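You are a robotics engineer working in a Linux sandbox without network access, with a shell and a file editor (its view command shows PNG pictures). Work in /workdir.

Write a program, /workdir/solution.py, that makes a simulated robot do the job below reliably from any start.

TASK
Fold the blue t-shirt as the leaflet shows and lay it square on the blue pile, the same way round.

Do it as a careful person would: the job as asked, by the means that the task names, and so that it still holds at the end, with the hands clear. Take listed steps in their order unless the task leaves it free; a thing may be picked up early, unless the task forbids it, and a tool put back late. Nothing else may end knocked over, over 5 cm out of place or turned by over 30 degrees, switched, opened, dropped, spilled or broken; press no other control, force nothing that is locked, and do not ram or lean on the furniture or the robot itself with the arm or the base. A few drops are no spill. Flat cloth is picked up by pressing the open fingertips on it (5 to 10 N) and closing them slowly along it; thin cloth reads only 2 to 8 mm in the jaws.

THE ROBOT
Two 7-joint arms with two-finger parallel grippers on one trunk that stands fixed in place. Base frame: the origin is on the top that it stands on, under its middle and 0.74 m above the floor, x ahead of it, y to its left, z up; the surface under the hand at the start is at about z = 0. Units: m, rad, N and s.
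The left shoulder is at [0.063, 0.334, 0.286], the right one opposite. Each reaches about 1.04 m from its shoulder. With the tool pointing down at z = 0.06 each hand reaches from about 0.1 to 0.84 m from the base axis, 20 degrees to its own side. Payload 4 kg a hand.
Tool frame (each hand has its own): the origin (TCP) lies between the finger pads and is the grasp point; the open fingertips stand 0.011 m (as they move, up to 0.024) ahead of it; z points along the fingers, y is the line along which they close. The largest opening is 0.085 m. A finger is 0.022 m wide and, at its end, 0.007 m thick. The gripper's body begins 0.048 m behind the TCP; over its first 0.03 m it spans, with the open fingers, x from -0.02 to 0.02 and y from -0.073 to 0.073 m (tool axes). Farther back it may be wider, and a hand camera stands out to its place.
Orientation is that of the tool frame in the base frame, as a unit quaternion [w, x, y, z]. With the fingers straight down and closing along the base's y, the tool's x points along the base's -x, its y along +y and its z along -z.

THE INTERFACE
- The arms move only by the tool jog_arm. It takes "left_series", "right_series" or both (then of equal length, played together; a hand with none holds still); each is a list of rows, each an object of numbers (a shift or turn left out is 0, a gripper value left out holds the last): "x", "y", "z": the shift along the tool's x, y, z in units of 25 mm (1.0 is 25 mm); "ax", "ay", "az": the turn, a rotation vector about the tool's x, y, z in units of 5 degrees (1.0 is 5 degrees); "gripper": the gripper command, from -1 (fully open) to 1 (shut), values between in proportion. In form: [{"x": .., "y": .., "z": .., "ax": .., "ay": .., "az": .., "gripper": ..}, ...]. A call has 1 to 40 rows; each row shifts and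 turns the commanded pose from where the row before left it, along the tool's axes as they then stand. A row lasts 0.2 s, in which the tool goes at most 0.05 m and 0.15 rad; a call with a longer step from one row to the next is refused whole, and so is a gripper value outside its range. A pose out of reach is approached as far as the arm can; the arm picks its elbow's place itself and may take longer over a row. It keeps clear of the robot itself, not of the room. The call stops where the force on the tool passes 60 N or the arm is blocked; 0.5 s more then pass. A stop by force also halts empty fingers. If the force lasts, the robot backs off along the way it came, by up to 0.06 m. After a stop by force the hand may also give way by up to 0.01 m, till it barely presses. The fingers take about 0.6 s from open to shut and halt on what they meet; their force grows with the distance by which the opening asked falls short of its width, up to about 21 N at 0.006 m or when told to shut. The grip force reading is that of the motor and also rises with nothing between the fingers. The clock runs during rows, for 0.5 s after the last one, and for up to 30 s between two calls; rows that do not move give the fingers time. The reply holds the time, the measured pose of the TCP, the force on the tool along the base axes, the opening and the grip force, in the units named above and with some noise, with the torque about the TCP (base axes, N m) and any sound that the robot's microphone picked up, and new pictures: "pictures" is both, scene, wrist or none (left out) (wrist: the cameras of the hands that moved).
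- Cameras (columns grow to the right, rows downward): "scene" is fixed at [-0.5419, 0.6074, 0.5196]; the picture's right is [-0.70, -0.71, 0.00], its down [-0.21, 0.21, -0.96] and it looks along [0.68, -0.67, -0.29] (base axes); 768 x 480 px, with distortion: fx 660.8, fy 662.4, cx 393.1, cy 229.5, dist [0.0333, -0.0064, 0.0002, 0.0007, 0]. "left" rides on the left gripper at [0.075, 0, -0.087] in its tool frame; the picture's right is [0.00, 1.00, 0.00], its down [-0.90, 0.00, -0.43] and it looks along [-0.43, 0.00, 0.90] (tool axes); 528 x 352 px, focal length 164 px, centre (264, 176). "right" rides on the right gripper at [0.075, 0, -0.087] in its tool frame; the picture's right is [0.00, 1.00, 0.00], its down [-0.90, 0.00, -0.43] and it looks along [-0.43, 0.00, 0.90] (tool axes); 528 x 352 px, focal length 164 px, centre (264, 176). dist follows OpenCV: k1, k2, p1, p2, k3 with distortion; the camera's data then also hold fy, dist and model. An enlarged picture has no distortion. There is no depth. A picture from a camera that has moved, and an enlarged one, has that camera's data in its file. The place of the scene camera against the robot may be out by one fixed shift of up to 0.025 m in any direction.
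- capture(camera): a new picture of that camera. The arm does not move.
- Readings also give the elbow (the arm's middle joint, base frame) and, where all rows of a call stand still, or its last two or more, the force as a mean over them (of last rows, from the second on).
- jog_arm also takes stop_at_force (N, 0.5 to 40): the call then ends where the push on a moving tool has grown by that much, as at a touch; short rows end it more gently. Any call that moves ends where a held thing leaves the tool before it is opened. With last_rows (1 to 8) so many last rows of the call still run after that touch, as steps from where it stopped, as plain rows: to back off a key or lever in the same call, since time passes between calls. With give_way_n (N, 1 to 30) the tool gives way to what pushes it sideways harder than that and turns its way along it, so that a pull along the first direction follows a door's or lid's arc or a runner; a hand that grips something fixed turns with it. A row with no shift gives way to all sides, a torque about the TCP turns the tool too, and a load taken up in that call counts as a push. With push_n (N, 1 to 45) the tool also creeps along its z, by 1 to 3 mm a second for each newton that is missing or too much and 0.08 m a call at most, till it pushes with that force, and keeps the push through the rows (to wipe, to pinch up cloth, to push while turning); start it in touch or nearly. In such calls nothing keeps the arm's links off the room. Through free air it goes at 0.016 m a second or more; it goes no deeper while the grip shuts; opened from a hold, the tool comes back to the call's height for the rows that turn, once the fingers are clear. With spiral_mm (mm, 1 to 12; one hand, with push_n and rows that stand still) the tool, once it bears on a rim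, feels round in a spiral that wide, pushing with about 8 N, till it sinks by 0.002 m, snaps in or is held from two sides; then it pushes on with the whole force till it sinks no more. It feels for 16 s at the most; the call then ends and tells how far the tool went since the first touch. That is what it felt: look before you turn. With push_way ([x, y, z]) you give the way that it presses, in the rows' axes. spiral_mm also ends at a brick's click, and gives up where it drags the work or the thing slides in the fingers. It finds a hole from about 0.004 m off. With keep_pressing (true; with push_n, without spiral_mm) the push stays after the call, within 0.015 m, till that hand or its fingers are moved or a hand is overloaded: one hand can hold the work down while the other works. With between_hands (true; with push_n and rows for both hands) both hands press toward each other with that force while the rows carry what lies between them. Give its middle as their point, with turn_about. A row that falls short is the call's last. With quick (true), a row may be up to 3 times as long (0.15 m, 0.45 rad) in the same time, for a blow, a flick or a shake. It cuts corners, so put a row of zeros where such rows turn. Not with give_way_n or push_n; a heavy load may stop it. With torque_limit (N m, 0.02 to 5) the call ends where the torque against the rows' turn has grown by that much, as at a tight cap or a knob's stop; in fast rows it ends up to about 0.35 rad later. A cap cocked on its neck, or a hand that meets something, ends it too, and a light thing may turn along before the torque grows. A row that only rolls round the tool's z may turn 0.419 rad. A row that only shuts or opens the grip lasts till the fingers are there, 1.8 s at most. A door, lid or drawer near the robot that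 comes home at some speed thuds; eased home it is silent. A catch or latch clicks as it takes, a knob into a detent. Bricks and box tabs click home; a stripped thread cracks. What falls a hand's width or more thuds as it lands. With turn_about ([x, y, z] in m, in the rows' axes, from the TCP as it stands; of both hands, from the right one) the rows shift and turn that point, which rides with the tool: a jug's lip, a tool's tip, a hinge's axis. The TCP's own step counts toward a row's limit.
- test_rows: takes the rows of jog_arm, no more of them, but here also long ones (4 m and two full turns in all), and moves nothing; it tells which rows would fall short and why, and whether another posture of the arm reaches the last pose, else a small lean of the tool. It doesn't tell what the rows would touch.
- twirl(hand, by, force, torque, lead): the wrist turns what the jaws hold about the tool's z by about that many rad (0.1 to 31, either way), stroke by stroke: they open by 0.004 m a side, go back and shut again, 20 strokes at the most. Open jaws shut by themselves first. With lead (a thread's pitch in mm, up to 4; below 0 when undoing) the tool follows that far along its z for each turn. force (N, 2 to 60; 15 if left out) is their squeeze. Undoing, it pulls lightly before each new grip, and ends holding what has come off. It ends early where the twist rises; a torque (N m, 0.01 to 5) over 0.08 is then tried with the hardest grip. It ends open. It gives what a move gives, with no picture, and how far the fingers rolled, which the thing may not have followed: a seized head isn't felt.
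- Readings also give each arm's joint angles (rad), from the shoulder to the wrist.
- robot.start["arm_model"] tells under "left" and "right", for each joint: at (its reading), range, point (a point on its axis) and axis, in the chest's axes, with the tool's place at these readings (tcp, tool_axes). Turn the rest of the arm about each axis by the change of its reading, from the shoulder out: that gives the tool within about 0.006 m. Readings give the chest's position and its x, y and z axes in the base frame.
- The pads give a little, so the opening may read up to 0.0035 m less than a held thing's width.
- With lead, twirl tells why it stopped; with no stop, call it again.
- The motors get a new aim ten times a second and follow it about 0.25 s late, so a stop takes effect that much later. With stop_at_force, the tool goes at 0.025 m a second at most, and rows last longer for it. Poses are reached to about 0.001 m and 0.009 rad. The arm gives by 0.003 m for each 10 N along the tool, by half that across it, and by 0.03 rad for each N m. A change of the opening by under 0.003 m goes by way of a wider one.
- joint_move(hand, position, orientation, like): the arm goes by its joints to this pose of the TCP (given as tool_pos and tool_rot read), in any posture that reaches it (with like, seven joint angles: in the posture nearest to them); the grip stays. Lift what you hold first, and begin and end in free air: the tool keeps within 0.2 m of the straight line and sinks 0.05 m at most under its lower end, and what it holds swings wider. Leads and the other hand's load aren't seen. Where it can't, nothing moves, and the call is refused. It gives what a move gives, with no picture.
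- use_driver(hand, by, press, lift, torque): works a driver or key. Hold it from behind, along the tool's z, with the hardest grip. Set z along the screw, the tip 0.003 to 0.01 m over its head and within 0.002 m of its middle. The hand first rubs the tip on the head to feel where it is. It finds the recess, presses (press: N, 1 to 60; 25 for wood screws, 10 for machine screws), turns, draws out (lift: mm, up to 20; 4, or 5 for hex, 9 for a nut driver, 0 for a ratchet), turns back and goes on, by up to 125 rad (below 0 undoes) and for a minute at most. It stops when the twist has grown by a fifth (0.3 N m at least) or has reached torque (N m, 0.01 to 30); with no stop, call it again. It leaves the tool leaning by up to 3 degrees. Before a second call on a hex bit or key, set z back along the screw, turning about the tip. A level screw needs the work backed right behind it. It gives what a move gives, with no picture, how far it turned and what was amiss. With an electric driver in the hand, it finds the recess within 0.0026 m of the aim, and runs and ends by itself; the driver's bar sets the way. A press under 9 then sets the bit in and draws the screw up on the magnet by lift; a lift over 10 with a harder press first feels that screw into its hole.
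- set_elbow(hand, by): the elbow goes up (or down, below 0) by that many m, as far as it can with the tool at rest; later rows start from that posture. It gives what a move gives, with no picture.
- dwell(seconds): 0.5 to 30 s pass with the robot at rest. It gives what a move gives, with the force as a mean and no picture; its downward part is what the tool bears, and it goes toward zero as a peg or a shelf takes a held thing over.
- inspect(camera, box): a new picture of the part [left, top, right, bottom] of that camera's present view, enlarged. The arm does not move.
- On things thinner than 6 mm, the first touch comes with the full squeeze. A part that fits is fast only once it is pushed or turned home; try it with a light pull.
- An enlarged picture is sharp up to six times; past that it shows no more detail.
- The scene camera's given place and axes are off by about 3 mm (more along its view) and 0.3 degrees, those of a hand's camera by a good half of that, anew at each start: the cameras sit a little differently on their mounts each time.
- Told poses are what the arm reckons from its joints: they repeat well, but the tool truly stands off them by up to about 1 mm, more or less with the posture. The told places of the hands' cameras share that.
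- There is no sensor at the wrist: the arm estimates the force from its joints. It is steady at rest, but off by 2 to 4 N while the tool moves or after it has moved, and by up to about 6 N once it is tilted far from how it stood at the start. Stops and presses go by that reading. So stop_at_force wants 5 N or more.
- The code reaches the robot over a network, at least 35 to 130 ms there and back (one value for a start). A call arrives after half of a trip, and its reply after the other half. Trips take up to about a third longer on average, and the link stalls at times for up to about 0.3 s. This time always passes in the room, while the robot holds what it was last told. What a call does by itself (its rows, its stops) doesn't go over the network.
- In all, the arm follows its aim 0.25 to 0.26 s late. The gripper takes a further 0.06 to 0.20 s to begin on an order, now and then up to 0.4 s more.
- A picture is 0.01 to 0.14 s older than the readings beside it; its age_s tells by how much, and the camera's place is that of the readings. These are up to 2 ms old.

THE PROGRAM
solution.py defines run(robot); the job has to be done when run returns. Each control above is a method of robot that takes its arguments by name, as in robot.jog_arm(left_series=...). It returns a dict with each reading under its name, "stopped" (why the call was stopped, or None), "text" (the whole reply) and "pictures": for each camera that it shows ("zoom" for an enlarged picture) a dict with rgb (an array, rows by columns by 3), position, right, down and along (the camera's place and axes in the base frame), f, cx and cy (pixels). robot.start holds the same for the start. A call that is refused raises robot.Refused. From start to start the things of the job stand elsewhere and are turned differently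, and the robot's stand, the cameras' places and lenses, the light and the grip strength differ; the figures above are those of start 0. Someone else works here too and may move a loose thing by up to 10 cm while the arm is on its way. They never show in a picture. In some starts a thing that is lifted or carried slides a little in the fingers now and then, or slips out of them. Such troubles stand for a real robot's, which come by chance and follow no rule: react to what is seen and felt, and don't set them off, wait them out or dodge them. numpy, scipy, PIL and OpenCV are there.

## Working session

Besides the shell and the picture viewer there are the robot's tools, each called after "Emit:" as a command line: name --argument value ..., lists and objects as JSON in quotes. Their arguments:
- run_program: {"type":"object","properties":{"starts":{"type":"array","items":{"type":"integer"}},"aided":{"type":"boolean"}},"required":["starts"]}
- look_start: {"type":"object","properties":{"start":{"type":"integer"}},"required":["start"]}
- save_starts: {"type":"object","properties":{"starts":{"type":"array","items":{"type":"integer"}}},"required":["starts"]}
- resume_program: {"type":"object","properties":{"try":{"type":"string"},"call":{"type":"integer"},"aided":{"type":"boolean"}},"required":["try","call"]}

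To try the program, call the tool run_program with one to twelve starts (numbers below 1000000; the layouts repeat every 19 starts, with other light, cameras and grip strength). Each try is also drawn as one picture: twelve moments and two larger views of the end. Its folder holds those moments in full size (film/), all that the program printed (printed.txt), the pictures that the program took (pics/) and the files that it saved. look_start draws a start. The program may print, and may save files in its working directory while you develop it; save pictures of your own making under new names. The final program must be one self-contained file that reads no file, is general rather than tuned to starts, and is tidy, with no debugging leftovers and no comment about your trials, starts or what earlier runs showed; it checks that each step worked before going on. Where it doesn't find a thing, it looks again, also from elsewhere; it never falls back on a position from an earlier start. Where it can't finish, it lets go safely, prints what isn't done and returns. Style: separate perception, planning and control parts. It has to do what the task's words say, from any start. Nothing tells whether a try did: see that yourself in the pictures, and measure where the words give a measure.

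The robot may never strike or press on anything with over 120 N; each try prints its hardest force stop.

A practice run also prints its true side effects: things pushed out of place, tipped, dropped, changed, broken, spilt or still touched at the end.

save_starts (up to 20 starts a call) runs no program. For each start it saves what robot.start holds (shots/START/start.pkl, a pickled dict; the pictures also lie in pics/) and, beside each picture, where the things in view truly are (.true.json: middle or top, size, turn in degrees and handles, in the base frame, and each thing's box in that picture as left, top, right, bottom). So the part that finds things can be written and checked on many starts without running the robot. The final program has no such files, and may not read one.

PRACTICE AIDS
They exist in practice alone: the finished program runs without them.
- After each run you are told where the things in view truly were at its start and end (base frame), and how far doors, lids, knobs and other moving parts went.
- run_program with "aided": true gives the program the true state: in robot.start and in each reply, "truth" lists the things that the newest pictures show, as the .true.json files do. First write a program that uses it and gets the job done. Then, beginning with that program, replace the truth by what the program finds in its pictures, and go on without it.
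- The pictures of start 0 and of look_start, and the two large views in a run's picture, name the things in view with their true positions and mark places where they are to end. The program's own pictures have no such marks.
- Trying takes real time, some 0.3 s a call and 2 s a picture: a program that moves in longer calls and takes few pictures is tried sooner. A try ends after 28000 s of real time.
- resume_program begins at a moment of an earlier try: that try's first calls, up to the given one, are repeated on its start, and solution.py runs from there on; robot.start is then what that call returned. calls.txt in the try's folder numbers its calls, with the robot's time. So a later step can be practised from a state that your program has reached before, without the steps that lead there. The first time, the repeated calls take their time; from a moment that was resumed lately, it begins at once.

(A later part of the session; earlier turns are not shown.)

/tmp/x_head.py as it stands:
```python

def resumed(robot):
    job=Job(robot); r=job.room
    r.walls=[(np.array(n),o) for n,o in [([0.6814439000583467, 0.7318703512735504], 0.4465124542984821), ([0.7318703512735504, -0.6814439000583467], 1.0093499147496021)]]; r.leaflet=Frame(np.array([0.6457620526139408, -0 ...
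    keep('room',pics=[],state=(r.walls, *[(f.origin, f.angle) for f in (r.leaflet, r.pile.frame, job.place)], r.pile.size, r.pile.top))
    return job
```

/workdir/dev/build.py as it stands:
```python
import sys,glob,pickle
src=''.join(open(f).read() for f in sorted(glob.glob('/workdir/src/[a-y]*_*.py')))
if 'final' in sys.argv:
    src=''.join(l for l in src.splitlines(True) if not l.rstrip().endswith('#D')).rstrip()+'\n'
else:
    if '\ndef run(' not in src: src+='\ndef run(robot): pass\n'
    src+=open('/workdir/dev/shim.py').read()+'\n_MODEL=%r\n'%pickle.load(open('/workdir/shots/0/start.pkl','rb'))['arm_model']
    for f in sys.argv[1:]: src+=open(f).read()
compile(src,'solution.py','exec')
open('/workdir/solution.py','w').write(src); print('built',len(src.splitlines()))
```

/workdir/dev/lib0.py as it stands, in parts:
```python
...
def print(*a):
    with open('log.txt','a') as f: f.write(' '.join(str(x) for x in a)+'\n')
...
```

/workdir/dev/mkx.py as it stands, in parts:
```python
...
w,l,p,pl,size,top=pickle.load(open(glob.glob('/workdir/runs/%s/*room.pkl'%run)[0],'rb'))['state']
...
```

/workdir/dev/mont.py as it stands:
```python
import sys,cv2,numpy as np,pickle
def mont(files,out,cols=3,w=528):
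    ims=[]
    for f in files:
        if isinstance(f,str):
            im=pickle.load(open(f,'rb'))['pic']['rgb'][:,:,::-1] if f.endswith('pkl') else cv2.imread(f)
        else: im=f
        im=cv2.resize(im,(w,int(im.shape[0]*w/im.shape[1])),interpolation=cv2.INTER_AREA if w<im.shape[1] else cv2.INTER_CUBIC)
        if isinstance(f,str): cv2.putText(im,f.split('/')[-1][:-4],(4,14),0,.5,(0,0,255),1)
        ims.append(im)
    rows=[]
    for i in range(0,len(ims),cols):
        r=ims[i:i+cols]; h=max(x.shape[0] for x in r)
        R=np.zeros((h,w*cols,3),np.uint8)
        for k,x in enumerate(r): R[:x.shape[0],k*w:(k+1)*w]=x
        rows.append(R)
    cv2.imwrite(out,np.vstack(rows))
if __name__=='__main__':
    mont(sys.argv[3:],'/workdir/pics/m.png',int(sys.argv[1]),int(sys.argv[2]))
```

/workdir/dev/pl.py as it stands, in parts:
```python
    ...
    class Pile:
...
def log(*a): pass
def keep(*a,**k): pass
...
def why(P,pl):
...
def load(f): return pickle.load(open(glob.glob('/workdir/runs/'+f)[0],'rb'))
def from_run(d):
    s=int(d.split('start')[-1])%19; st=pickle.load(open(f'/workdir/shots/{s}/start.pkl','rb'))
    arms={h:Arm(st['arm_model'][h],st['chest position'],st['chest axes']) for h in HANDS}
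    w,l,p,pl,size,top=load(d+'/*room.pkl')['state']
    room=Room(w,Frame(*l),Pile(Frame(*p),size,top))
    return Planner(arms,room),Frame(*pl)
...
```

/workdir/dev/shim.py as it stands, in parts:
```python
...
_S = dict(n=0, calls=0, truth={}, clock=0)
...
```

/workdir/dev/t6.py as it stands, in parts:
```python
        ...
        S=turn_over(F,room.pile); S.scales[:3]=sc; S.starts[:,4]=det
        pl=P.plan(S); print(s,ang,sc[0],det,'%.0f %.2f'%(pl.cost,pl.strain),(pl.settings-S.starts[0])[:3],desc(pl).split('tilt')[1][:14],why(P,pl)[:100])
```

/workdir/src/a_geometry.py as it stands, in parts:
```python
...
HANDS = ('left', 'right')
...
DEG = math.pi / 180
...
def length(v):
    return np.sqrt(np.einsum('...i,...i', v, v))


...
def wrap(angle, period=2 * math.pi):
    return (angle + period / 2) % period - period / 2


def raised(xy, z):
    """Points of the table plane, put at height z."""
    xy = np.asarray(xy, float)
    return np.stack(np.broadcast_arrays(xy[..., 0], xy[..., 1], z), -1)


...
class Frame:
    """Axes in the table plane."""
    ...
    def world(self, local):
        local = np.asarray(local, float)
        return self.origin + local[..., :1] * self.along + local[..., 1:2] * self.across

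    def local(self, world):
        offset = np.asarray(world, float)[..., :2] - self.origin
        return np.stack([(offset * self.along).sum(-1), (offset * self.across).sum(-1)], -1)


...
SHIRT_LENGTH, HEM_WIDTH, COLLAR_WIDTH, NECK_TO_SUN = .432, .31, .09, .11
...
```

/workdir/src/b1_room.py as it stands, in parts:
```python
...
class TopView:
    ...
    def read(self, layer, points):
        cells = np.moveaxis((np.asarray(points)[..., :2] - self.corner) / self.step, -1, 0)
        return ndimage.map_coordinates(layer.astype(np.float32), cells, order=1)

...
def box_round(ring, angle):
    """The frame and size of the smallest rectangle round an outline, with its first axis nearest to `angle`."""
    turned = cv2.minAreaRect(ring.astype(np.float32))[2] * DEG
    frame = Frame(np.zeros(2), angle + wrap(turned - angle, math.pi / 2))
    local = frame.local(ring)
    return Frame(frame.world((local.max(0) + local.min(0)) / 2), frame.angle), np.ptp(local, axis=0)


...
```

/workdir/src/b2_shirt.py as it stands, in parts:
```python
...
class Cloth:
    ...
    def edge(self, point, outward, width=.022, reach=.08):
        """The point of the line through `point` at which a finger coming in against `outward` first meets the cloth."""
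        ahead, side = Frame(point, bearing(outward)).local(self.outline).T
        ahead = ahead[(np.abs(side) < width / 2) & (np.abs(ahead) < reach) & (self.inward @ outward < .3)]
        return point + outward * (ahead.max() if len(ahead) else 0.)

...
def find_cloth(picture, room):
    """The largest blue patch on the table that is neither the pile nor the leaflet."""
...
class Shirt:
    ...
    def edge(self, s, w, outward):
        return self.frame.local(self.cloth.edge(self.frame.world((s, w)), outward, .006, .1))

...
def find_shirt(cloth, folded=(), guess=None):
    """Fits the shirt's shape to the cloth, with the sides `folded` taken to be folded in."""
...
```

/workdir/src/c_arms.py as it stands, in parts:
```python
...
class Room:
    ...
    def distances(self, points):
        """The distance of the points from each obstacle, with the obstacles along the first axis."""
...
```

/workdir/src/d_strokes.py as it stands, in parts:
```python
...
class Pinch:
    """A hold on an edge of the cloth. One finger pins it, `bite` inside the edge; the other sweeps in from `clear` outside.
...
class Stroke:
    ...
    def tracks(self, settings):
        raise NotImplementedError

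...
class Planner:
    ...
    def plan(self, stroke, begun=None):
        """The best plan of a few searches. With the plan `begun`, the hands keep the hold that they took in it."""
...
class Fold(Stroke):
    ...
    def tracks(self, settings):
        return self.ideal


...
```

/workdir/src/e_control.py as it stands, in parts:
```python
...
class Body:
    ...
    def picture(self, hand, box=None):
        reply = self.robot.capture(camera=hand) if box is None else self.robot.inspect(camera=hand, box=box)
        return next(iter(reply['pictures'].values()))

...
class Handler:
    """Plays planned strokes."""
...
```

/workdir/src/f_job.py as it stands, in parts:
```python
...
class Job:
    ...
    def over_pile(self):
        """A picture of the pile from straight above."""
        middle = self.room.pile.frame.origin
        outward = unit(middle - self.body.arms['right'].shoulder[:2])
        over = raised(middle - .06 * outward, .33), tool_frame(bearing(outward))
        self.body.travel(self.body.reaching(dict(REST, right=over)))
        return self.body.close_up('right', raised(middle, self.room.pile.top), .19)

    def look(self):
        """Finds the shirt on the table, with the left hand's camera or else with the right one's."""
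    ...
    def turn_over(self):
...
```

View /workdir/pics/m.png

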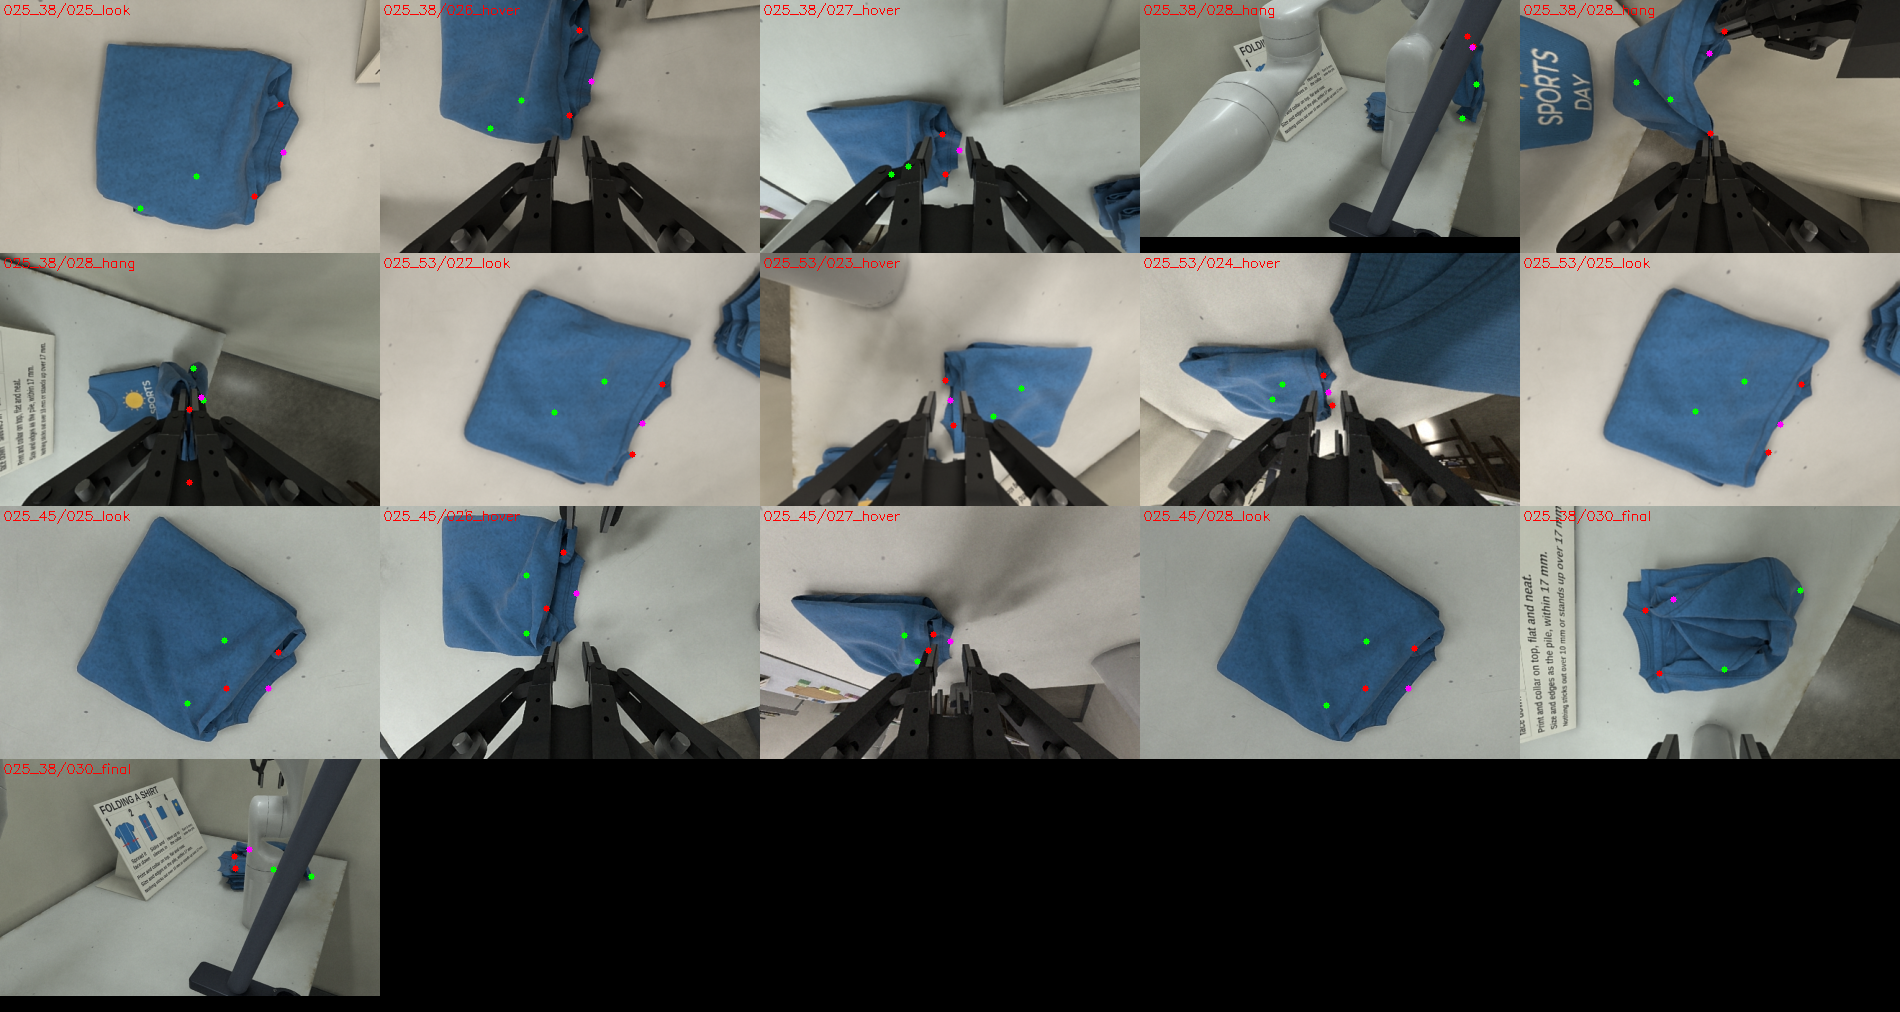

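```bash
cd /workdir && for s in 74 75 79 81; do echo == $s; grep -B6 "MISSED" runs/032_start$s/log.txt | grep -v "KEEP\|^--\|MISSED" | cut -c1-125 | head -15; done; python dev/v.py -w 1 -n 4 -p 470 runs/032_start75/01[1245]_hover.pkl runs/032_start81/02[78]_hover.pkl runs/032_start79/04[01]_hover.pkl
```

```text
== 74
[47 t168 r1655] hover agree 0.955 0.964 -0.006
[49 t168 r1657] hover agree 0.996 0.885 -0.002
[50 t170 r1668]   . jog l [0.43, 0.009, 0.025] F[1, 2, 3] g27.6 r [0.451, -0.197, 0.028] F[-2, 1, 0] g28.0
[51 t172 r1694]   . jog l [0.42, 0.008, 0.027] F[2, 0, 0] g4.8 r [0.442, -0.198, 0.028] F[3, 0, 1] g7.2
[52 t173 r1708]   . jog l [0.42, 0.008, 0.027] F[2, 1, 0] g0.4 r [0.44, -0.199, 0.028] F[1, -1, 1] g2.8
== 75
[72 t223 r2113] hover agree 0.962 1.0 0.003
[74 t223 r2114] hover agree 0.992 0.94 -0.017
[75 t224 r2126]   . jog l [0.237, -0.225, 0.025] F[0, 0, 0] g33.6 r [0.458, -0.167, 0.026] F[0, 0, 1] g34.4
[76 t227 r2162]   . jog l [0.234, -0.212, 0.026] F[1, -2, 0] g6.4 r [0.455, -0.155, 0.027] F[0, -2, 1] g4.3
[77 t228 r2182]   . jog l [0.234, -0.212, 0.026] F[1, -2, 0] g2.4 r [0.455, -0.155, 0.027] F[0, -2, 1] g0.0
[93 t270 r2294] hover agree 0.954 1.0 0.005
[95 t270 r2296] hover agree 1.0 0.97 -0.007
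[96 t272 r2309]   . jog l [0.229, -0.21, 0.024] F[0, 0, 0] g34.4 r [0.456, -0.166, 0.026] F[1, -1, -1] g34.4
[97 t274 r2358]   . jog l [0.225, -0.198, 0.026] F[1, -1, 0] g4.3 r [0.452, -0.153, 0.026] F[1, 0, 0] g4.1
[98 t275 r2377]   . jog l [0.225, -0.198, 0.026] F[0, 0, 0] g3.2 r [0.452, -0.153, 0.026] F[1, 0, 0] g0.0
== 79
[248 t589 r4112] hover agree 1.0 0.978 -0.002
[250 t589 r4113] hover agree 1.0 0.93 -0.01
[251 t590 r4120]   . jog l [0.078, 0.083, 0.026] F[0, 0, 1] g28.2 r [0.195, -0.217, 0.028] F[0, 0, 1] g28.5
[252 t593 r4136]   . jog l [0.087, 0.088, 0.026] F[0, 0, 2] g4.8 r [0.204, -0.212, 0.029] F[1, 1, 0] g6.7
[253 t594 r4145]   . jog l [0.087, 0.088, 0.027] F[0, 0, 2] g1.9 r [0.204, -0.212, 0.029] F[1, 1, 0] g0.6
== 81
[169 t446 r3342] hover agree 1.0 0.931 None
[171 t446 r3344] hover agree 0.964 0.979 -0.0
[172 t448 r3351]   . jog l [0.419, 0.137, 0.026] F[0, 0, 1] g33.8 r [0.188, 0.15, 0.026] F[-1, 1, 1] g34.6
[173 t450 r3377]   . jog l [0.42, 0.124, 0.026] F[0, 0, 0] g7.2 r [0.189, 0.137, 0.026] F[-1, 2, -1] g4.7
[174 t451 r3387]   . jog l [0.42, 0.124, 0.026] F[0, 0, 0] g0.0 r [0.189, 0.137, 0.026] F[-1, 2, -1] g2.5
[190 t500 r3484] hover agree 1.0 0.928 None
[192 t500 r3485] hover agree 0.97 0.987 -0.002
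[193 t501 r3492]   . jog l [0.409, 0.143, 0.025] F[-2, -2, 0] g33.5 r [0.178, 0.14, 0.025] F[-2, 1, 1] g34.6
[194 t503 r3513]   . jog l [0.411, 0.13, 0.026] F[-2, -1, -1] g6.1 r [0.18, 0.125, 0.026] F[0, 2, -1] g5.0
[195 t504 r3525]   . jog l [0.411, 0.13, 0.026] F[-2, -1, -1] g0.0 r [0.18, 0.126, 0.026] F[-1, 1, -1] g2.5
[211 t552 r3624] hover agree 1.0 0.927 None
[213 t552 r3625] hover agree 0.971 0.995 -0.0
[214 t553 r3633]   . jog l [0.402, 0.146, 0.025] F[0, 1, 5] g33.5 r [0.174, 0.119, 0.025] F[-1, 0, 3] g33.5
[215 t556 r3663]   . jog l [0.404, 0.133, 0.025] F[1, 2, 6] g6.5 r [0.176, 0.107, 0.027] F[-2, 2, 4] g5.8
[216 t557 r3675]   . jog l [0.404, 0.132, 0.025] F[1, 1, 2] g0.0 r [0.176, 0.107, 0.026] F[-2, 1, 4] g3.2
```

View /workdir/pics/m.png

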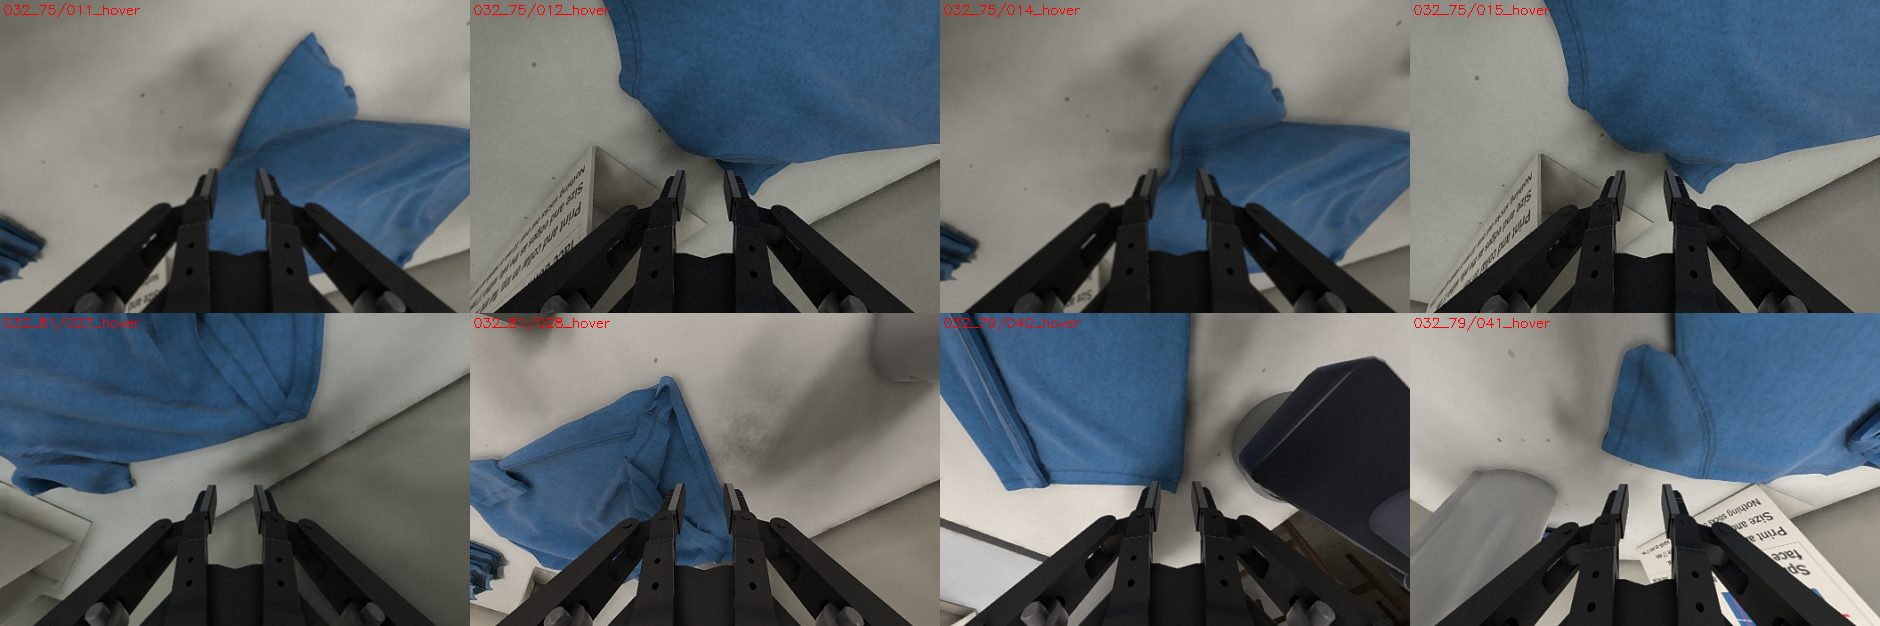

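```bash
cd /workdir && cat dev/mkx.py dev/x_to.py; sed -n 60,100p dev/pl.py; ls runs/025_start53/*.pkl | xargs -n1 basename | tr '\n' ' '; cat dev/t12.py
```

```text
# usage: mkx.py RUN body.py  -> builds solution.py for a resume, with job.room restored
import sys,subprocess,pickle,glob,numpy as np
run=sys.argv[1]
w,l,p,pl,size,top=pickle.load(open(glob.glob('/workdir/runs/%s/*room.pkl'%run)[0],'rb'))['state']
fr=lambda f:'Frame(np.array(%r),%r)'%(np.array(f[0]).tolist(),float(f[1]))
open('/tmp/x_head.py','w').write('''
def resumed(robot):
    job=Job(robot); r=job.room
    r.walls=[(np.array(n),o) for n,o in %r]; r.leaflet=%s; r.pile=Pile(%s,np.array(%r),%r); job.place=job.frame=%s
    keep('room',pics=[],state=(r.walls, *[(f.origin, f.angle) for f in (r.leaflet, r.pile.frame, job.place)], r.pile.size, r.pile.top))
    return job
'''%([(np.array(n).tolist(),float(o)) for n,o in w],fr(l),fr(p),np.array(size).tolist(),float(top),fr(pl)))
subprocess.run(['python','/workdir/dev/build.py','/tmp/x_head.py']+sys.argv[2:])
def experiment(robot):
    job=resumed(robot); job.look(); job.turn_over(); job.square_up()
    room=Room(w,Frame(*l),Pile(Frame(*p),size,top))
    return Planner(arms,room),Frame(*pl)
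def qs(d): return {c:dict(zip(HANDS,map(np.array,q))) for c,q in map(eval,open('/workdir/runs/%s/q.txt'%d))}
def state(P,q):
    out=[];c={}
    for h in HANDS:
        a=P.arms[h];c[h]=a.spheres(q[h]);g=P.room.gaps(c[h]); p,R=a.pose(q[h])
        out.append('%s q%s p%s tilt%d '%(h[0],np.round(q[h],1).tolist(),np.round(p,2).tolist(),math.degrees(math.acos(-R[2,2])))+' '.join('%s%.0f'%(n,x*1000) for n,x in zip(['trunk','w0','w1','leaf','pile','table'],g) if x<.025))
    return ' | '.join(out).replace(', ',',')+' arms%.0f'%(1000*between(c['left'],c['right']))
def body_at(P,q):
    b=Body.__new__(Body); b.arms,b.room,b.planner=P.arms,P.room,P; b.reading={h+'_joint angles':q[h] for h in HANDS}; return b
def route(P,q,g=None):
    b=body_at(P,q); t=time.time()
    try: r=b.route(g or b.reaching(REST))
    except Trouble: return 'NONE(%.0fs)'%(time.time()-t)
    cur=dict(q); tot=0
    for h,p in r: tot+=np.abs(p-cur[h]).max(); cur[h]=p
    return '%s(%.1frad,%.1fs)'%(''.join(h[0] for h,_ in r),tot,time.time()-t)
001_room.pkl 002_look.pkl 003_hover.pkl 004_hover.pkl 005_held.pkl 006_look.pkl 007_hover.pkl 008_hover.pkl 009_held.pkl 010_look.pkl 011_hover.pkl 012_hover.pkl 013_held.pkl 014_look.pkl 015_hover.pkl 016_hover.pkl 017_held.pkl 018_look.pkl 019_hover.pkl 020_hover.pkl 021_held.pkl 022_look.pkl 023_hover.pkl 024_hover.pkl 025_look.pkl 026_hover.pkl 027_hover.pkl 028_look.pkl 029_hover.pkl 030_hover.pkl # whole chain of plans + routes for recorded rooms
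exec(open('/workdir/dev/pl.py').read())
for d in sys.argv[1:]:
    d=d.replace('_','_start'); P,old=from_run(d); c=find_cloth(load(d+'/002_look.pkl')['pic'],P.room); t=time.time()
    place=choose_place(P); stage=choose_stage(P,c,place); pile=P.room.pile; t=time.time()-t
    packet=Pile(Frame(place.world((SHIRT_LENGTH-.112,0)),place.angle),np.array([.224,.19]),0.)
    sh=[(place.world((.4,w)),-place.along) for w in(-.115,.115)]
    pls=[plan_shake(P,c,stage)]+[P.plan(s) for s in(ideal_hem_lay(stage,1,place),ideal_hem_lay(stage,0,place),Shake(sh,place,.25),ideal_hem_lay(place,0,place),side_fold(place,.432,1),side_fold(place,.432,-1),hem_fold(place,.432),TurnOver(packet,pile))]
    R=body_at(P,dict(left=0,right=0)).reaching(REST); out=[]
    for n,p in zip('sh up dn sho hem s1 s2 hf TO'.split(),pls):
        r=[route(P,R,{h:p.postures[h][0] for h in HANDS}),route(P,{h:p.postures[h][-1] for h in HANDS})]
        out.append('%s%d/%d%s'%(n,p.cost,p.strain*100,'!NOWAY'*any('NONE' in x for x in r)))
    print(int(d[9:])%19,'%ds'%t,round(old.angle/DEG)%360,round(place.angle/DEG)%360,round(stage.angle/DEG),' '.join(out),p.settings[[0,6,7,8]],flush=True)
```

```bash
cd /workdir && python - <<'E'
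exec(open('dev/pl.py').read())
P,place=from_run('025_start53')
c=find_cloth(load('025_start53/018_look.pkl')['pic'],P.room); sh=find_shirt(c,(1,-1),place)
c2=find_cloth(load('025_start53/022_look.pkl')['pic'],P.room)
print(sh.length, sh.frame, box_round(c2.outline,sh.frame.angle))
for w in(-.08,-.068,-.055,0,.055,.068,.08):
    print(w,[sh.frame.local(k.edge(sh.frame.world((.41,w)),sh.frame.along,.006))[0].round(3) for k in(c,c2)])
print(sh.frame.local(c2.outline).min(0),sh.frame.local(c2.outline).max(0), [ (sh.edge(s,.09,sh.frame.across)[1].round(3),sh.edge(s,-.09,-sh.frame.across)[1].round(3)) for s in(.02,.1,.2,.3,.38)])
E
python dev/v.py -c .27,-.15 -r 0.27 -n 2 -p 600 -t 1 runs/025_start53/018_look.pkl runs/025_start53/022_look.pkl
```

```text
0.4301715717063599 Frame(origin=array([0.425, 0.087]), angle=np.float64(-1.9723761507540882)) (Frame(origin=array([ 0.297, -0.217]), angle=np.float64(-1.9276019891118052)), array([0.217, 0.201]))
-0.08 [np.float64(0.407), np.float64(0.435)]
-0.068 [np.float64(0.412), np.float64(0.436)]
-0.055 [np.float64(0.42), np.float64(0.434)]
0 [np.float64(0.422), np.float64(0.423)]
0.055 [np.float64(0.43), np.float64(0.431)]
0.068 [np.float64(0.423), np.float64(0.423)]
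0.08 [np.float64(0.419), np.float64(0.421)]
[ 0.22  -0.102] [0.437 0.105] [(np.float64(0.091), np.float64(-0.087)), (np.float64(0.087), np.float64(-0.092)), (np.float64(0.081), np.float64(-0.095)), (np.float64(0.086), np.float64(-0.092)), (np.float64(0.089), np.float64(-0.096))]
```

View /workdir/pics/m.png

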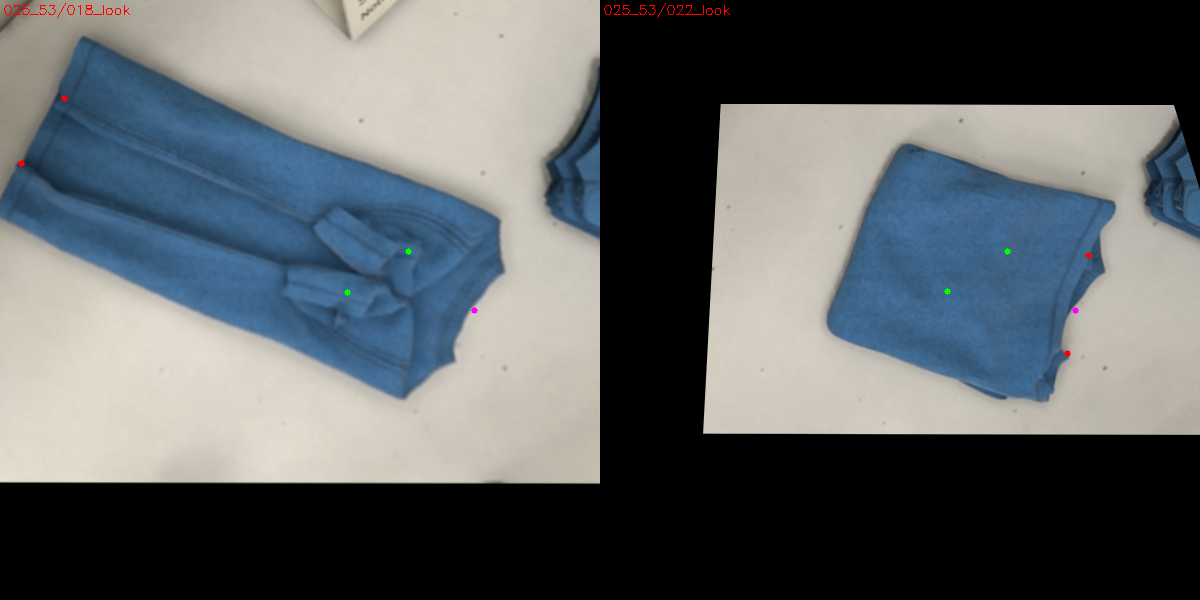

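```bash
cd /workdir && cat > dev/x_v1.py <<'E'
class TurnOver(Lay):
    SPAN, BACK = .142, .047
    slide, lean, opening = .03, 35 * DEG, .05
    def __init__(self, packet, pile, edge=None):
        frame, half = packet.frame, packet.size[0] / 2
        pinches = []
        for spot in frame.world([(half - self.BACK, -self.SPAN / 2), (half - self.BACK, self.SPAN / 2)]):
            e = edge(spot, frame.along) if edge else spot + .025 * frame.along
            pinches.append(Pinch(e, -frame.along, length(e - spot), .006, .003))
        self.drop, self.floor = 2 * half - self.BACK + .005, pile.top
        end = Frame(pile.frame.world((half - self.BACK + .008, 0)), pile.frame.angle)
        super().__init__(pinches, 1.03 * self.SPAN, end, (1,), (.003, .003, .015))
_follow=Handler.follow
def follow(self,plan,at,goal,holding=False):
    if holding and at<13<goal:
        at=_follow(self,plan,at,13,holding); keep('hang',pics=[self.body.picture(h) for h in HANDS])
    return _follow(self,plan,at,goal,holding)
Handler.follow=follow
def experiment(robot):
    job=resumed(robot); job.look(); job.find_pile_again=lambda:0; job.turn_over()
    keep('final',pics=[job.over_pile(),job.body.picture('scene')])
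E
python - <<'E'
exec(open('dev/pl.py').read())
exec(open('dev/x_v1.py').read())
P,place=from_run('025_start53')
c2=find_cloth(load('025_start53/022_look.pkl')['pic'],P.room)
pk=Pile(*box_round(c2.outline,place.angle),0.)
p=P.plan(TurnOver(pk,P.room.pile,c2.edge)); print(p.cost,p.strain,p.settings,[q.bite for q in p.pinches.values()])
for d in '032_72 032_73 032_74 032_75 032_76 032_79 032_81 032_84 032_85 032_86 032_89 032_90 030_64 030_68'.split():
    P,place=from_run(d.replace('_','_start'))
    packet=Pile(Frame(place.world((SHIRT_LENGTH-.112,0)),place.angle),np.array([.224,.19]),0.)
    p=P.plan(TurnOver(packet,P.room.pile)); print(int(d[4:])%19,'%.0f %.2f'%(p.cost,p.strain),p.settings,why(P,p))
E
```

```text
6.844577344196571 0.29899361270654556 [ 0.     0.    -0.107  1.     0.03  -0.051  0.023  0.585  0.54 ] [np.float64(0.0424083279962425), np.float64(0.035248267573638255)]
15 4 0.06 [ 0.     0.    -0.873  1.     0.016 -0.039  0.023  0.556  0.473] l:trunk20@7 l:wall020@22 l:far0.982@12 r:leaf19@1 arms20@22
16 2 0.06 [ 0.     0.    -0.873  1.     0.048 -0.046  0.025  0.552  0.536] l:trunk20@7 l:wall020@22 l:far0.982@12 r:leaf19@1 arms20@0
17 5 0.13 [ 0.     0.    -1.221  1.     0.042 -0.039  0.026  0.465  0.572] l:trunk20@8 l:wall020@22 l:far0.982@12 r:leaf17@1 arms19@0
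18 9 0.13 [ 0.     0.    -1.047  1.     0.106 -0.061  0.022  0.526  0.565] l:trunk17@5 l:wall019@22 l:far0.983@12 r:leaf19@1 r:far0.981@22 arms19@22
0 21 0.06 [ 0.001 -0.002 -1.042  1.     0.038 -0.126 -0.049  0.612  0.646] l:trunk19@12 l:far0.982@12 r:leaf21@1 arms20@1
3 75 0.21 [ 0.003  0.001 -2.268  1.     0.126  0.008 -0.14   0.498  0.611] l:trunk17@11 l:far0.984@14 r:wall019@0 r:leaf20@6 arms16@0
5 3 0.13 [-0.     0.    -1.047  1.     0.041 -0.028  0.027  0.524  0.513] l:wall020@22 l:leaf21@21 l:far0.982@12 r:leaf17@1 arms19@0
8 10 0.22 [ 0.     0.    -0.349  1.     0.07  -0.024  0.02   0.508  0.501] l:trunk16@0 l:wall019@22 l:far0.983@20 r:q4 0.08@1 arms20@22
9 12 0.30 [-0.     0.    -0.698  1.     0.033  0.012  0.028  0.43   0.566] l:trunk14@0 l:wall020@22 l:far0.982@20 r:q4 0.08@1
10 47 0.04 [ 0.002 -0.    -1.566  1.     0.081 -0.146 -0.105  0.273  0.611] l:trunk19@8 l:far0.983@14 arms20@1
13 3 0.03 [ 0.     0.    -0.349  1.     0.002  0.004  0.027  0.545  0.531] l:trunk19@0 l:wall020@22 l:far0.982@12 arms20@1
14 9 0.17 [ 0.     0.    -0.001  1.     0.034 -0.035  0.022  0.581  0.57 ] l:trunk17@0 l:wall020@22 l:far0.983@20 r:q4 0.08@1 arms20@22
7 27 0.16 [ 0.001 -0.001 -0.521  1.     0.063 -0.115 -0.067  0.503  0.685] l:trunk17@12 l:q4 0.08@3 l:far0.983@12 r:leaf21@22 r:pile19@20 arms19@1
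11 57 0.20 [ 0.002  0.001 -1.743  1.     0.098 -0.006 -0.114  0.215  0.574] l:trunk16@12 l:far0.985@14 arms18@1
```

```bash
cd /workdir && python dev/mkx.py 025_start53 dev/x_v1.py
```

```text
built 1810
```

Emit:
resume_program --try "025_start53" --call 116 --aided true

```text
start 53: the program ran to its end; ended at 377 s after 27 calls; force stops 0; side effects: none; picture: runs/033_start53/film.png
truly, at the start (base frame, m): blue t-shirt middle [0.223, -0.116, 0.026], its own corners (two of the hem, then the upper outer ends) [[0.239, -0.106, 0.001], [0.173, -0.099, 0.001], [0.131, -0.094, 0.005], [0.321, -0.108, 0.001]], the middle of its top edge [0.131, -0.047, 0.001], 24% lying open; folded blue t-shirt middle [0.391, -0.494, 0.052], turned -28.0 degrees; folded blue t-shirt middle [0.398, -0.485, 0.031], turned -27.0 degrees; folded blue t-shirt middle [0.389, -0.486, 0.01], turned -29.0 degrees; leaflet middle [0.718, -0.286, 0.133], turned -47.0 degrees
truly, at the end (base frame, m): blue t-shirt middle [0.341, -0.454, 0.056], its own corners (two of the hem, then the upper outer ends) [[0.391, -0.379, 0.092], [0.471, -0.434, 0.077], [0.326, -0.416, 0.019], [0.284, -0.465, 0.018]], the middle of its top edge [0.291, -0.353, 0.001], 32% lying open; folded blue t-shirt middle [0.395, -0.486, 0.052], turned -28.0 degrees; folded blue t-shirt middle [0.402, -0.477, 0.031], turned -27.0 degrees
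```

```bash
cd /workdir; grep -v "joi\|plan \|dev " runs/033_start53/log.txt | cut -c1-130; python dev/v.py -w 1 -t 1 -n 4 -p 470 runs/033_start53/*hover.pkl runs/033_start53/*hang.pkl runs/033_start53/*held.pkl runs/033_start53/*final.pkl
```

```text
[2 t322 r5] KEEP 1 room open 0.27 top 0.042
[2 t322 r5] travel ['r', 'l']
[4 t322 r7] KEEP 2 look open 0.27 top 0.042
[4 t322 r7] PACKET [0.217, 0.201] unfilled 0.116
[4 t322 r10] PLAN TurnOver cost 6.9 strain 0.29 [0.0, 1.0, 0.0] [0.0, 0.0, -0.107, 1.0, 0.029, -0.049, 0.024, 0.584, 0.533] [[3, 5
[4 t322 r10] travel ['l', 'r']
[7 t341 r32]   . jog l [0.203, -0.276, 0.079] F[0, 1, -2] g48.1 r [0.336, -0.325, 0.08] F[0, 2, -2] g40.7
[8 t341 r33] KEEP 3 hover open 0.27 top 0.042
[9 t341 r34] hover agree 0.912 0.976 -0.002
[10 t341 r35] KEEP 4 hover open 0.27 top 0.042
[11 t341 r36] hover agree 0.917 0.833 -0.004
[12 t342 r45]   . jog l [0.201, -0.276, 0.027] F[0, -1, 3] g48.3 r [0.334, -0.324, 0.028] F[-1, 2, 7] g41.2
[13 t345 r71]   . jog l [0.208, -0.258, 0.031] F[-1, -2, 3] g6.4 r [0.341, -0.31, 0.031] F[0, -2, 10] g6.0
[14 t350 r139]   . jog l [0.208, -0.258, 0.031] F[-1, -1, 3] g6.4 r [0.341, -0.31, 0.031] F[0, -2, 9] g6.0
[15 t354 r174]   . jog l [0.266, -0.492, 0.272] F[1, 2, -1] g3.7 r [0.403, -0.565, 0.276] F[0, 0, -3] g5.3
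[16 t355 r188]   . jog l [0.259, -0.576, 0.272] F[3, 1, -3] g3.7 r [0.392, -0.654, 0.277] F[1, 1, -3] g5.3
[18 t355 r191] KEEP 5 hang open 0.32 top 0.289
[19 t358 r213]   . jog l [0.364, -0.388, 0.093] F[0, 0, 2] g3.9 r [0.49, -0.453, 0.091] F[1, -2, -3] g5.3
[21 t358 r220] KEEP 6 held open 0.31 top 0.109
[22 t359 r237]   . jog l [0.365, -0.387, 0.092] F[1, 1, 1] g51.3 r [0.491, -0.453, 0.092] F[3, -1, -2] g50.4
[23 t361 r254]   . jog l [0.398, -0.32, 0.183] F[1, 1, -2] g49.9 r [0.522, -0.39, 0.187] F[1, 0, -4] g49.9
[23 t361 r254] travel ['r', 'l']
[27 t377 r274] KEEP 7 final open 0.32 top 0.109
[27 t377 r274] END
```

View /workdir/pics/m.png

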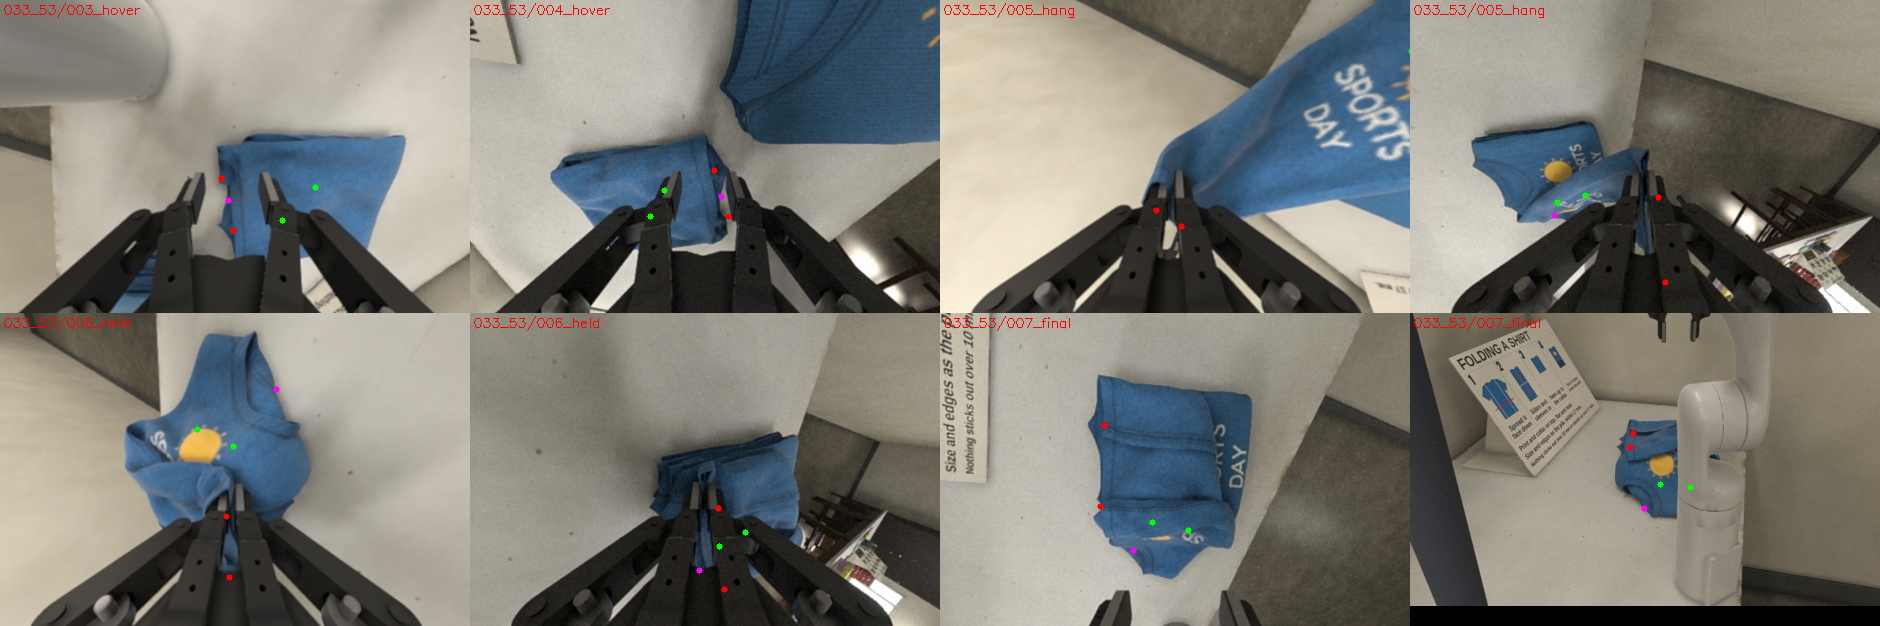

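```bash
cd /workdir; cat > dev/x_v2.py <<'E'
def descent(self):
    return [(0, self.drop + .03, .075, 1, 1), (1, self.drop - .02, .075, 1, 1),
            (2, self.drop - .05, .07, 0, 1), (self.SINK - 2, .075, self.landing + .018, 0, 1),
            (self.SINK, 0, self.landing, 0, .99)]
TurnOver.descent=descent
TurnOver.faults=lambda self,settings,tracks,room: np.hstack([5 * np.tanh(settings[:, :1] / .015), 4 * np.minimum(settings[:, 7:], 0),settings[:,4:6]/.02])
_follow=Handler.follow
def follow(self,plan,at,goal,holding=False):
    for k in (9,13,15,17):
        if holding and at<k<goal:
            at=_follow(self,plan,at,k,holding); keep('hang',pics=[self.body.picture('scene')]); t=_S['truth']['blue t-shirt']
            log('TRUE',np.c_[self.body.room.pile.frame.local(t['own_corners']+[t['neck']]),np.array(t['own_corners']+[t['neck']])[:,2]])
    return _follow(self,plan,at,goal,holding)
Handler.follow=follow
def experiment(robot):
    job=resumed(robot); job.look(); job.find_pile_again=lambda:0; job.turn_over()
    keep('final',pics=[job.over_pile(),job.body.picture('scene')])
E
python - <<'E'
exec(open('dev/pl.py').read())
exec(open('dev/x_v2.py').read())
P,place=from_run('025_start53')
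c2=find_cloth(load('025_start53/022_look.pkl')['pic'],P.room)
pk=Pile(*box_round(c2.outline,place.angle),0.)
p=P.plan(TurnOver(pk,P.room.pile,c2.edge)); print(p.cost,p.strain,p.settings,why(P,p))
T=p.stroke.tracks(p.settings[None]); m=(T[0].tips+T[1].tips)[0]/2; print(np.c_[P.room.pile.frame.local(m),m[:,2]].T, P.room.pile.frame.local(pk.frame.world((.11,0))))
for d in '032_72 032_73 032_74 032_75 032_76 032_79 032_81 032_84 032_85 032_86 032_89 032_90 030_64 030_68 030_58 030_59 030_61 030_63 030_69'.split():
    P,place=from_run(d.replace('_','_start')); F=P.room.pile.frame
    print(int(d[4:])%19,'crease',F.local(place.world((.21,0))),'collar',F.local(place.world((.43,0))),'turn',round(wrap(F.angle+math.pi-place.angle)/DEG),'free ahead',[round(next(s for s in np.arange(.12,.7,.01) if P.room.distances(raised(F.world((s,w)),.02))[:-1].min()<0 or s>.6),2) for w in(-.1,0,.1,.2,.3)])
E
python dev/mkx.py 025_start53 dev/x_v2.py
```

```text
6.689094967561299 0.030685603618621826 [-0.    -0.    -0.08  -1.     0.     0.     0.03  -0.445  0.611] l:far0.982@20 arms19@1
[[ 0.287  0.287  0.287  0.287  0.272  0.257  0.242  0.227  0.211  0.196  0.181  0.166  0.166  0.116  0.057  0.034  0.01  -0.013 -0.05  -0.087]
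 [ 0.216  0.216  0.216  0.216  0.189  0.162  0.135  0.108  0.081  0.054  0.027  0.     0.     0.     0.     0.     0.     0.     0.     0.   ]
 [ 0.002  0.035  0.067  0.1    0.133  0.133  0.133  0.133  0.133  0.133  0.133  0.133  0.133  0.134  0.13   0.118  0.105  0.093  0.085  0.077]] [0.097 0.196]
15 crease [0.378 0.281] collar [0.237 0.113] turn -50 free ahead [np.float64(0.28), np.float64(0.32), np.float64(0.6), np.float64(0.6), np.float64(0.6)]
16 crease [0.319 0.293] collar [0.177 0.125] turn -50 free ahead [np.float64(0.25), np.float64(0.25), np.float64(0.58), np.float64(0.6), np.float64(0.6)]
17 crease [0.198 0.385] collar [0.123 0.178] turn -70 free ahead [np.float64(0.29), np.float64(0.27), np.float64(0.25), np.float64(0.52), np.float64(0.5)]
18 crease [0.263 0.508] collar [0.153 0.318] turn -60 free ahead [np.float64(0.27), np.float64(0.25), np.float64(0.24), np.float64(0.23), np.float64(0.56)]
0 crease [0.449 0.428] collar [0.339 0.237] turn -60 free ahead [np.float64(0.25), np.float64(0.3), np.float64(0.34), np.float64(0.6), np.float64(0.6)]
3 crease [0.16  0.612] collar [0.302 0.443] turn -130 free ahead [np.float64(0.56), np.float64(0.29), np.float64(0.29), np.float64(0.28), np.float64(0.28)]
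5 crease [0.219 0.368] collar [0.109 0.178] turn -60 free ahead [np.float64(0.21), np.float64(0.19), np.float64(0.28), np.float64(0.5), np.float64(0.5)]
8 crease [0.261 0.504] collar [0.055 0.428] turn -20 free ahead [np.float64(0.46), np.float64(0.22), np.float64(0.25), np.float64(0.27), np.float64(0.3)]
9 crease [0.059 0.524] collar [-0.109  0.383] turn -40 free ahead [np.float64(0.57), np.float64(0.54), np.float64(0.27), np.float64(0.23), np.float64(0.19)]
10 crease [0.054 0.757] collar [0.054 0.537] turn -90 free ahead [np.float64(0.57), np.float64(0.54), np.float64(0.29), np.float64(0.23), np.float64(0.17)]
13 crease [0.249 0.325] collar [0.042 0.249] turn -20 free ahead [np.float64(0.21), np.float64(0.24), np.float64(0.28), np.float64(0.54), np.float64(0.56)]
14 crease [0.31  0.368] collar [0.09  0.368] turn 0 free ahead [np.float64(0.22), np.float64(0.25), np.float64(0.27), np.float64(0.29), np.float64(0.6)]
7 crease [0.368 0.514] collar [0.178 0.404] turn -30 free ahead [np.float64(0.22), np.float64(0.26), np.float64(0.3), np.float64(0.34), np.float64(0.6)]
11 crease [0.079 0.59 ] collar [0.117 0.373] turn -100 free ahead [np.float64(0.27), np.float64(0.24), np.float64(0.2), np.float64(0.17), np.float64(0.44)]
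1 crease [0.078 0.362] collar [-0.09   0.221] turn -40 free ahead [np.float64(0.24), np.float64(0.22), np.float64(0.19), np.float64(0.16), np.float64(0.41)]
2 crease [0.067 0.412] collar [0.029 0.195] turn -80 free ahead [np.float64(0.27), np.float64(0.22), np.float64(0.18), np.float64(0.25), np.float64(0.41)]
4 crease [0.154 0.424] collar [-0.053  0.349] turn -20 free ahead [np.float64(0.21), np.float64(0.2), np.float64(0.19), np.float64(0.18), np.float64(0.49)]
6 crease [0.361 0.212] collar [0.17  0.102] turn -30 free ahead [np.float64(0.2), np.float64(0.57), np.float64(0.6), np.float64(0.6), np.float64(0.6)]
12 crease [0.225 0.436] collar [0.018 0.361] turn -20 free ahead [np.float64(0.28), np.float64(0.27), np.float64(0.26), np.float64(0.24), np.float64(0.54)]
built 1806
```

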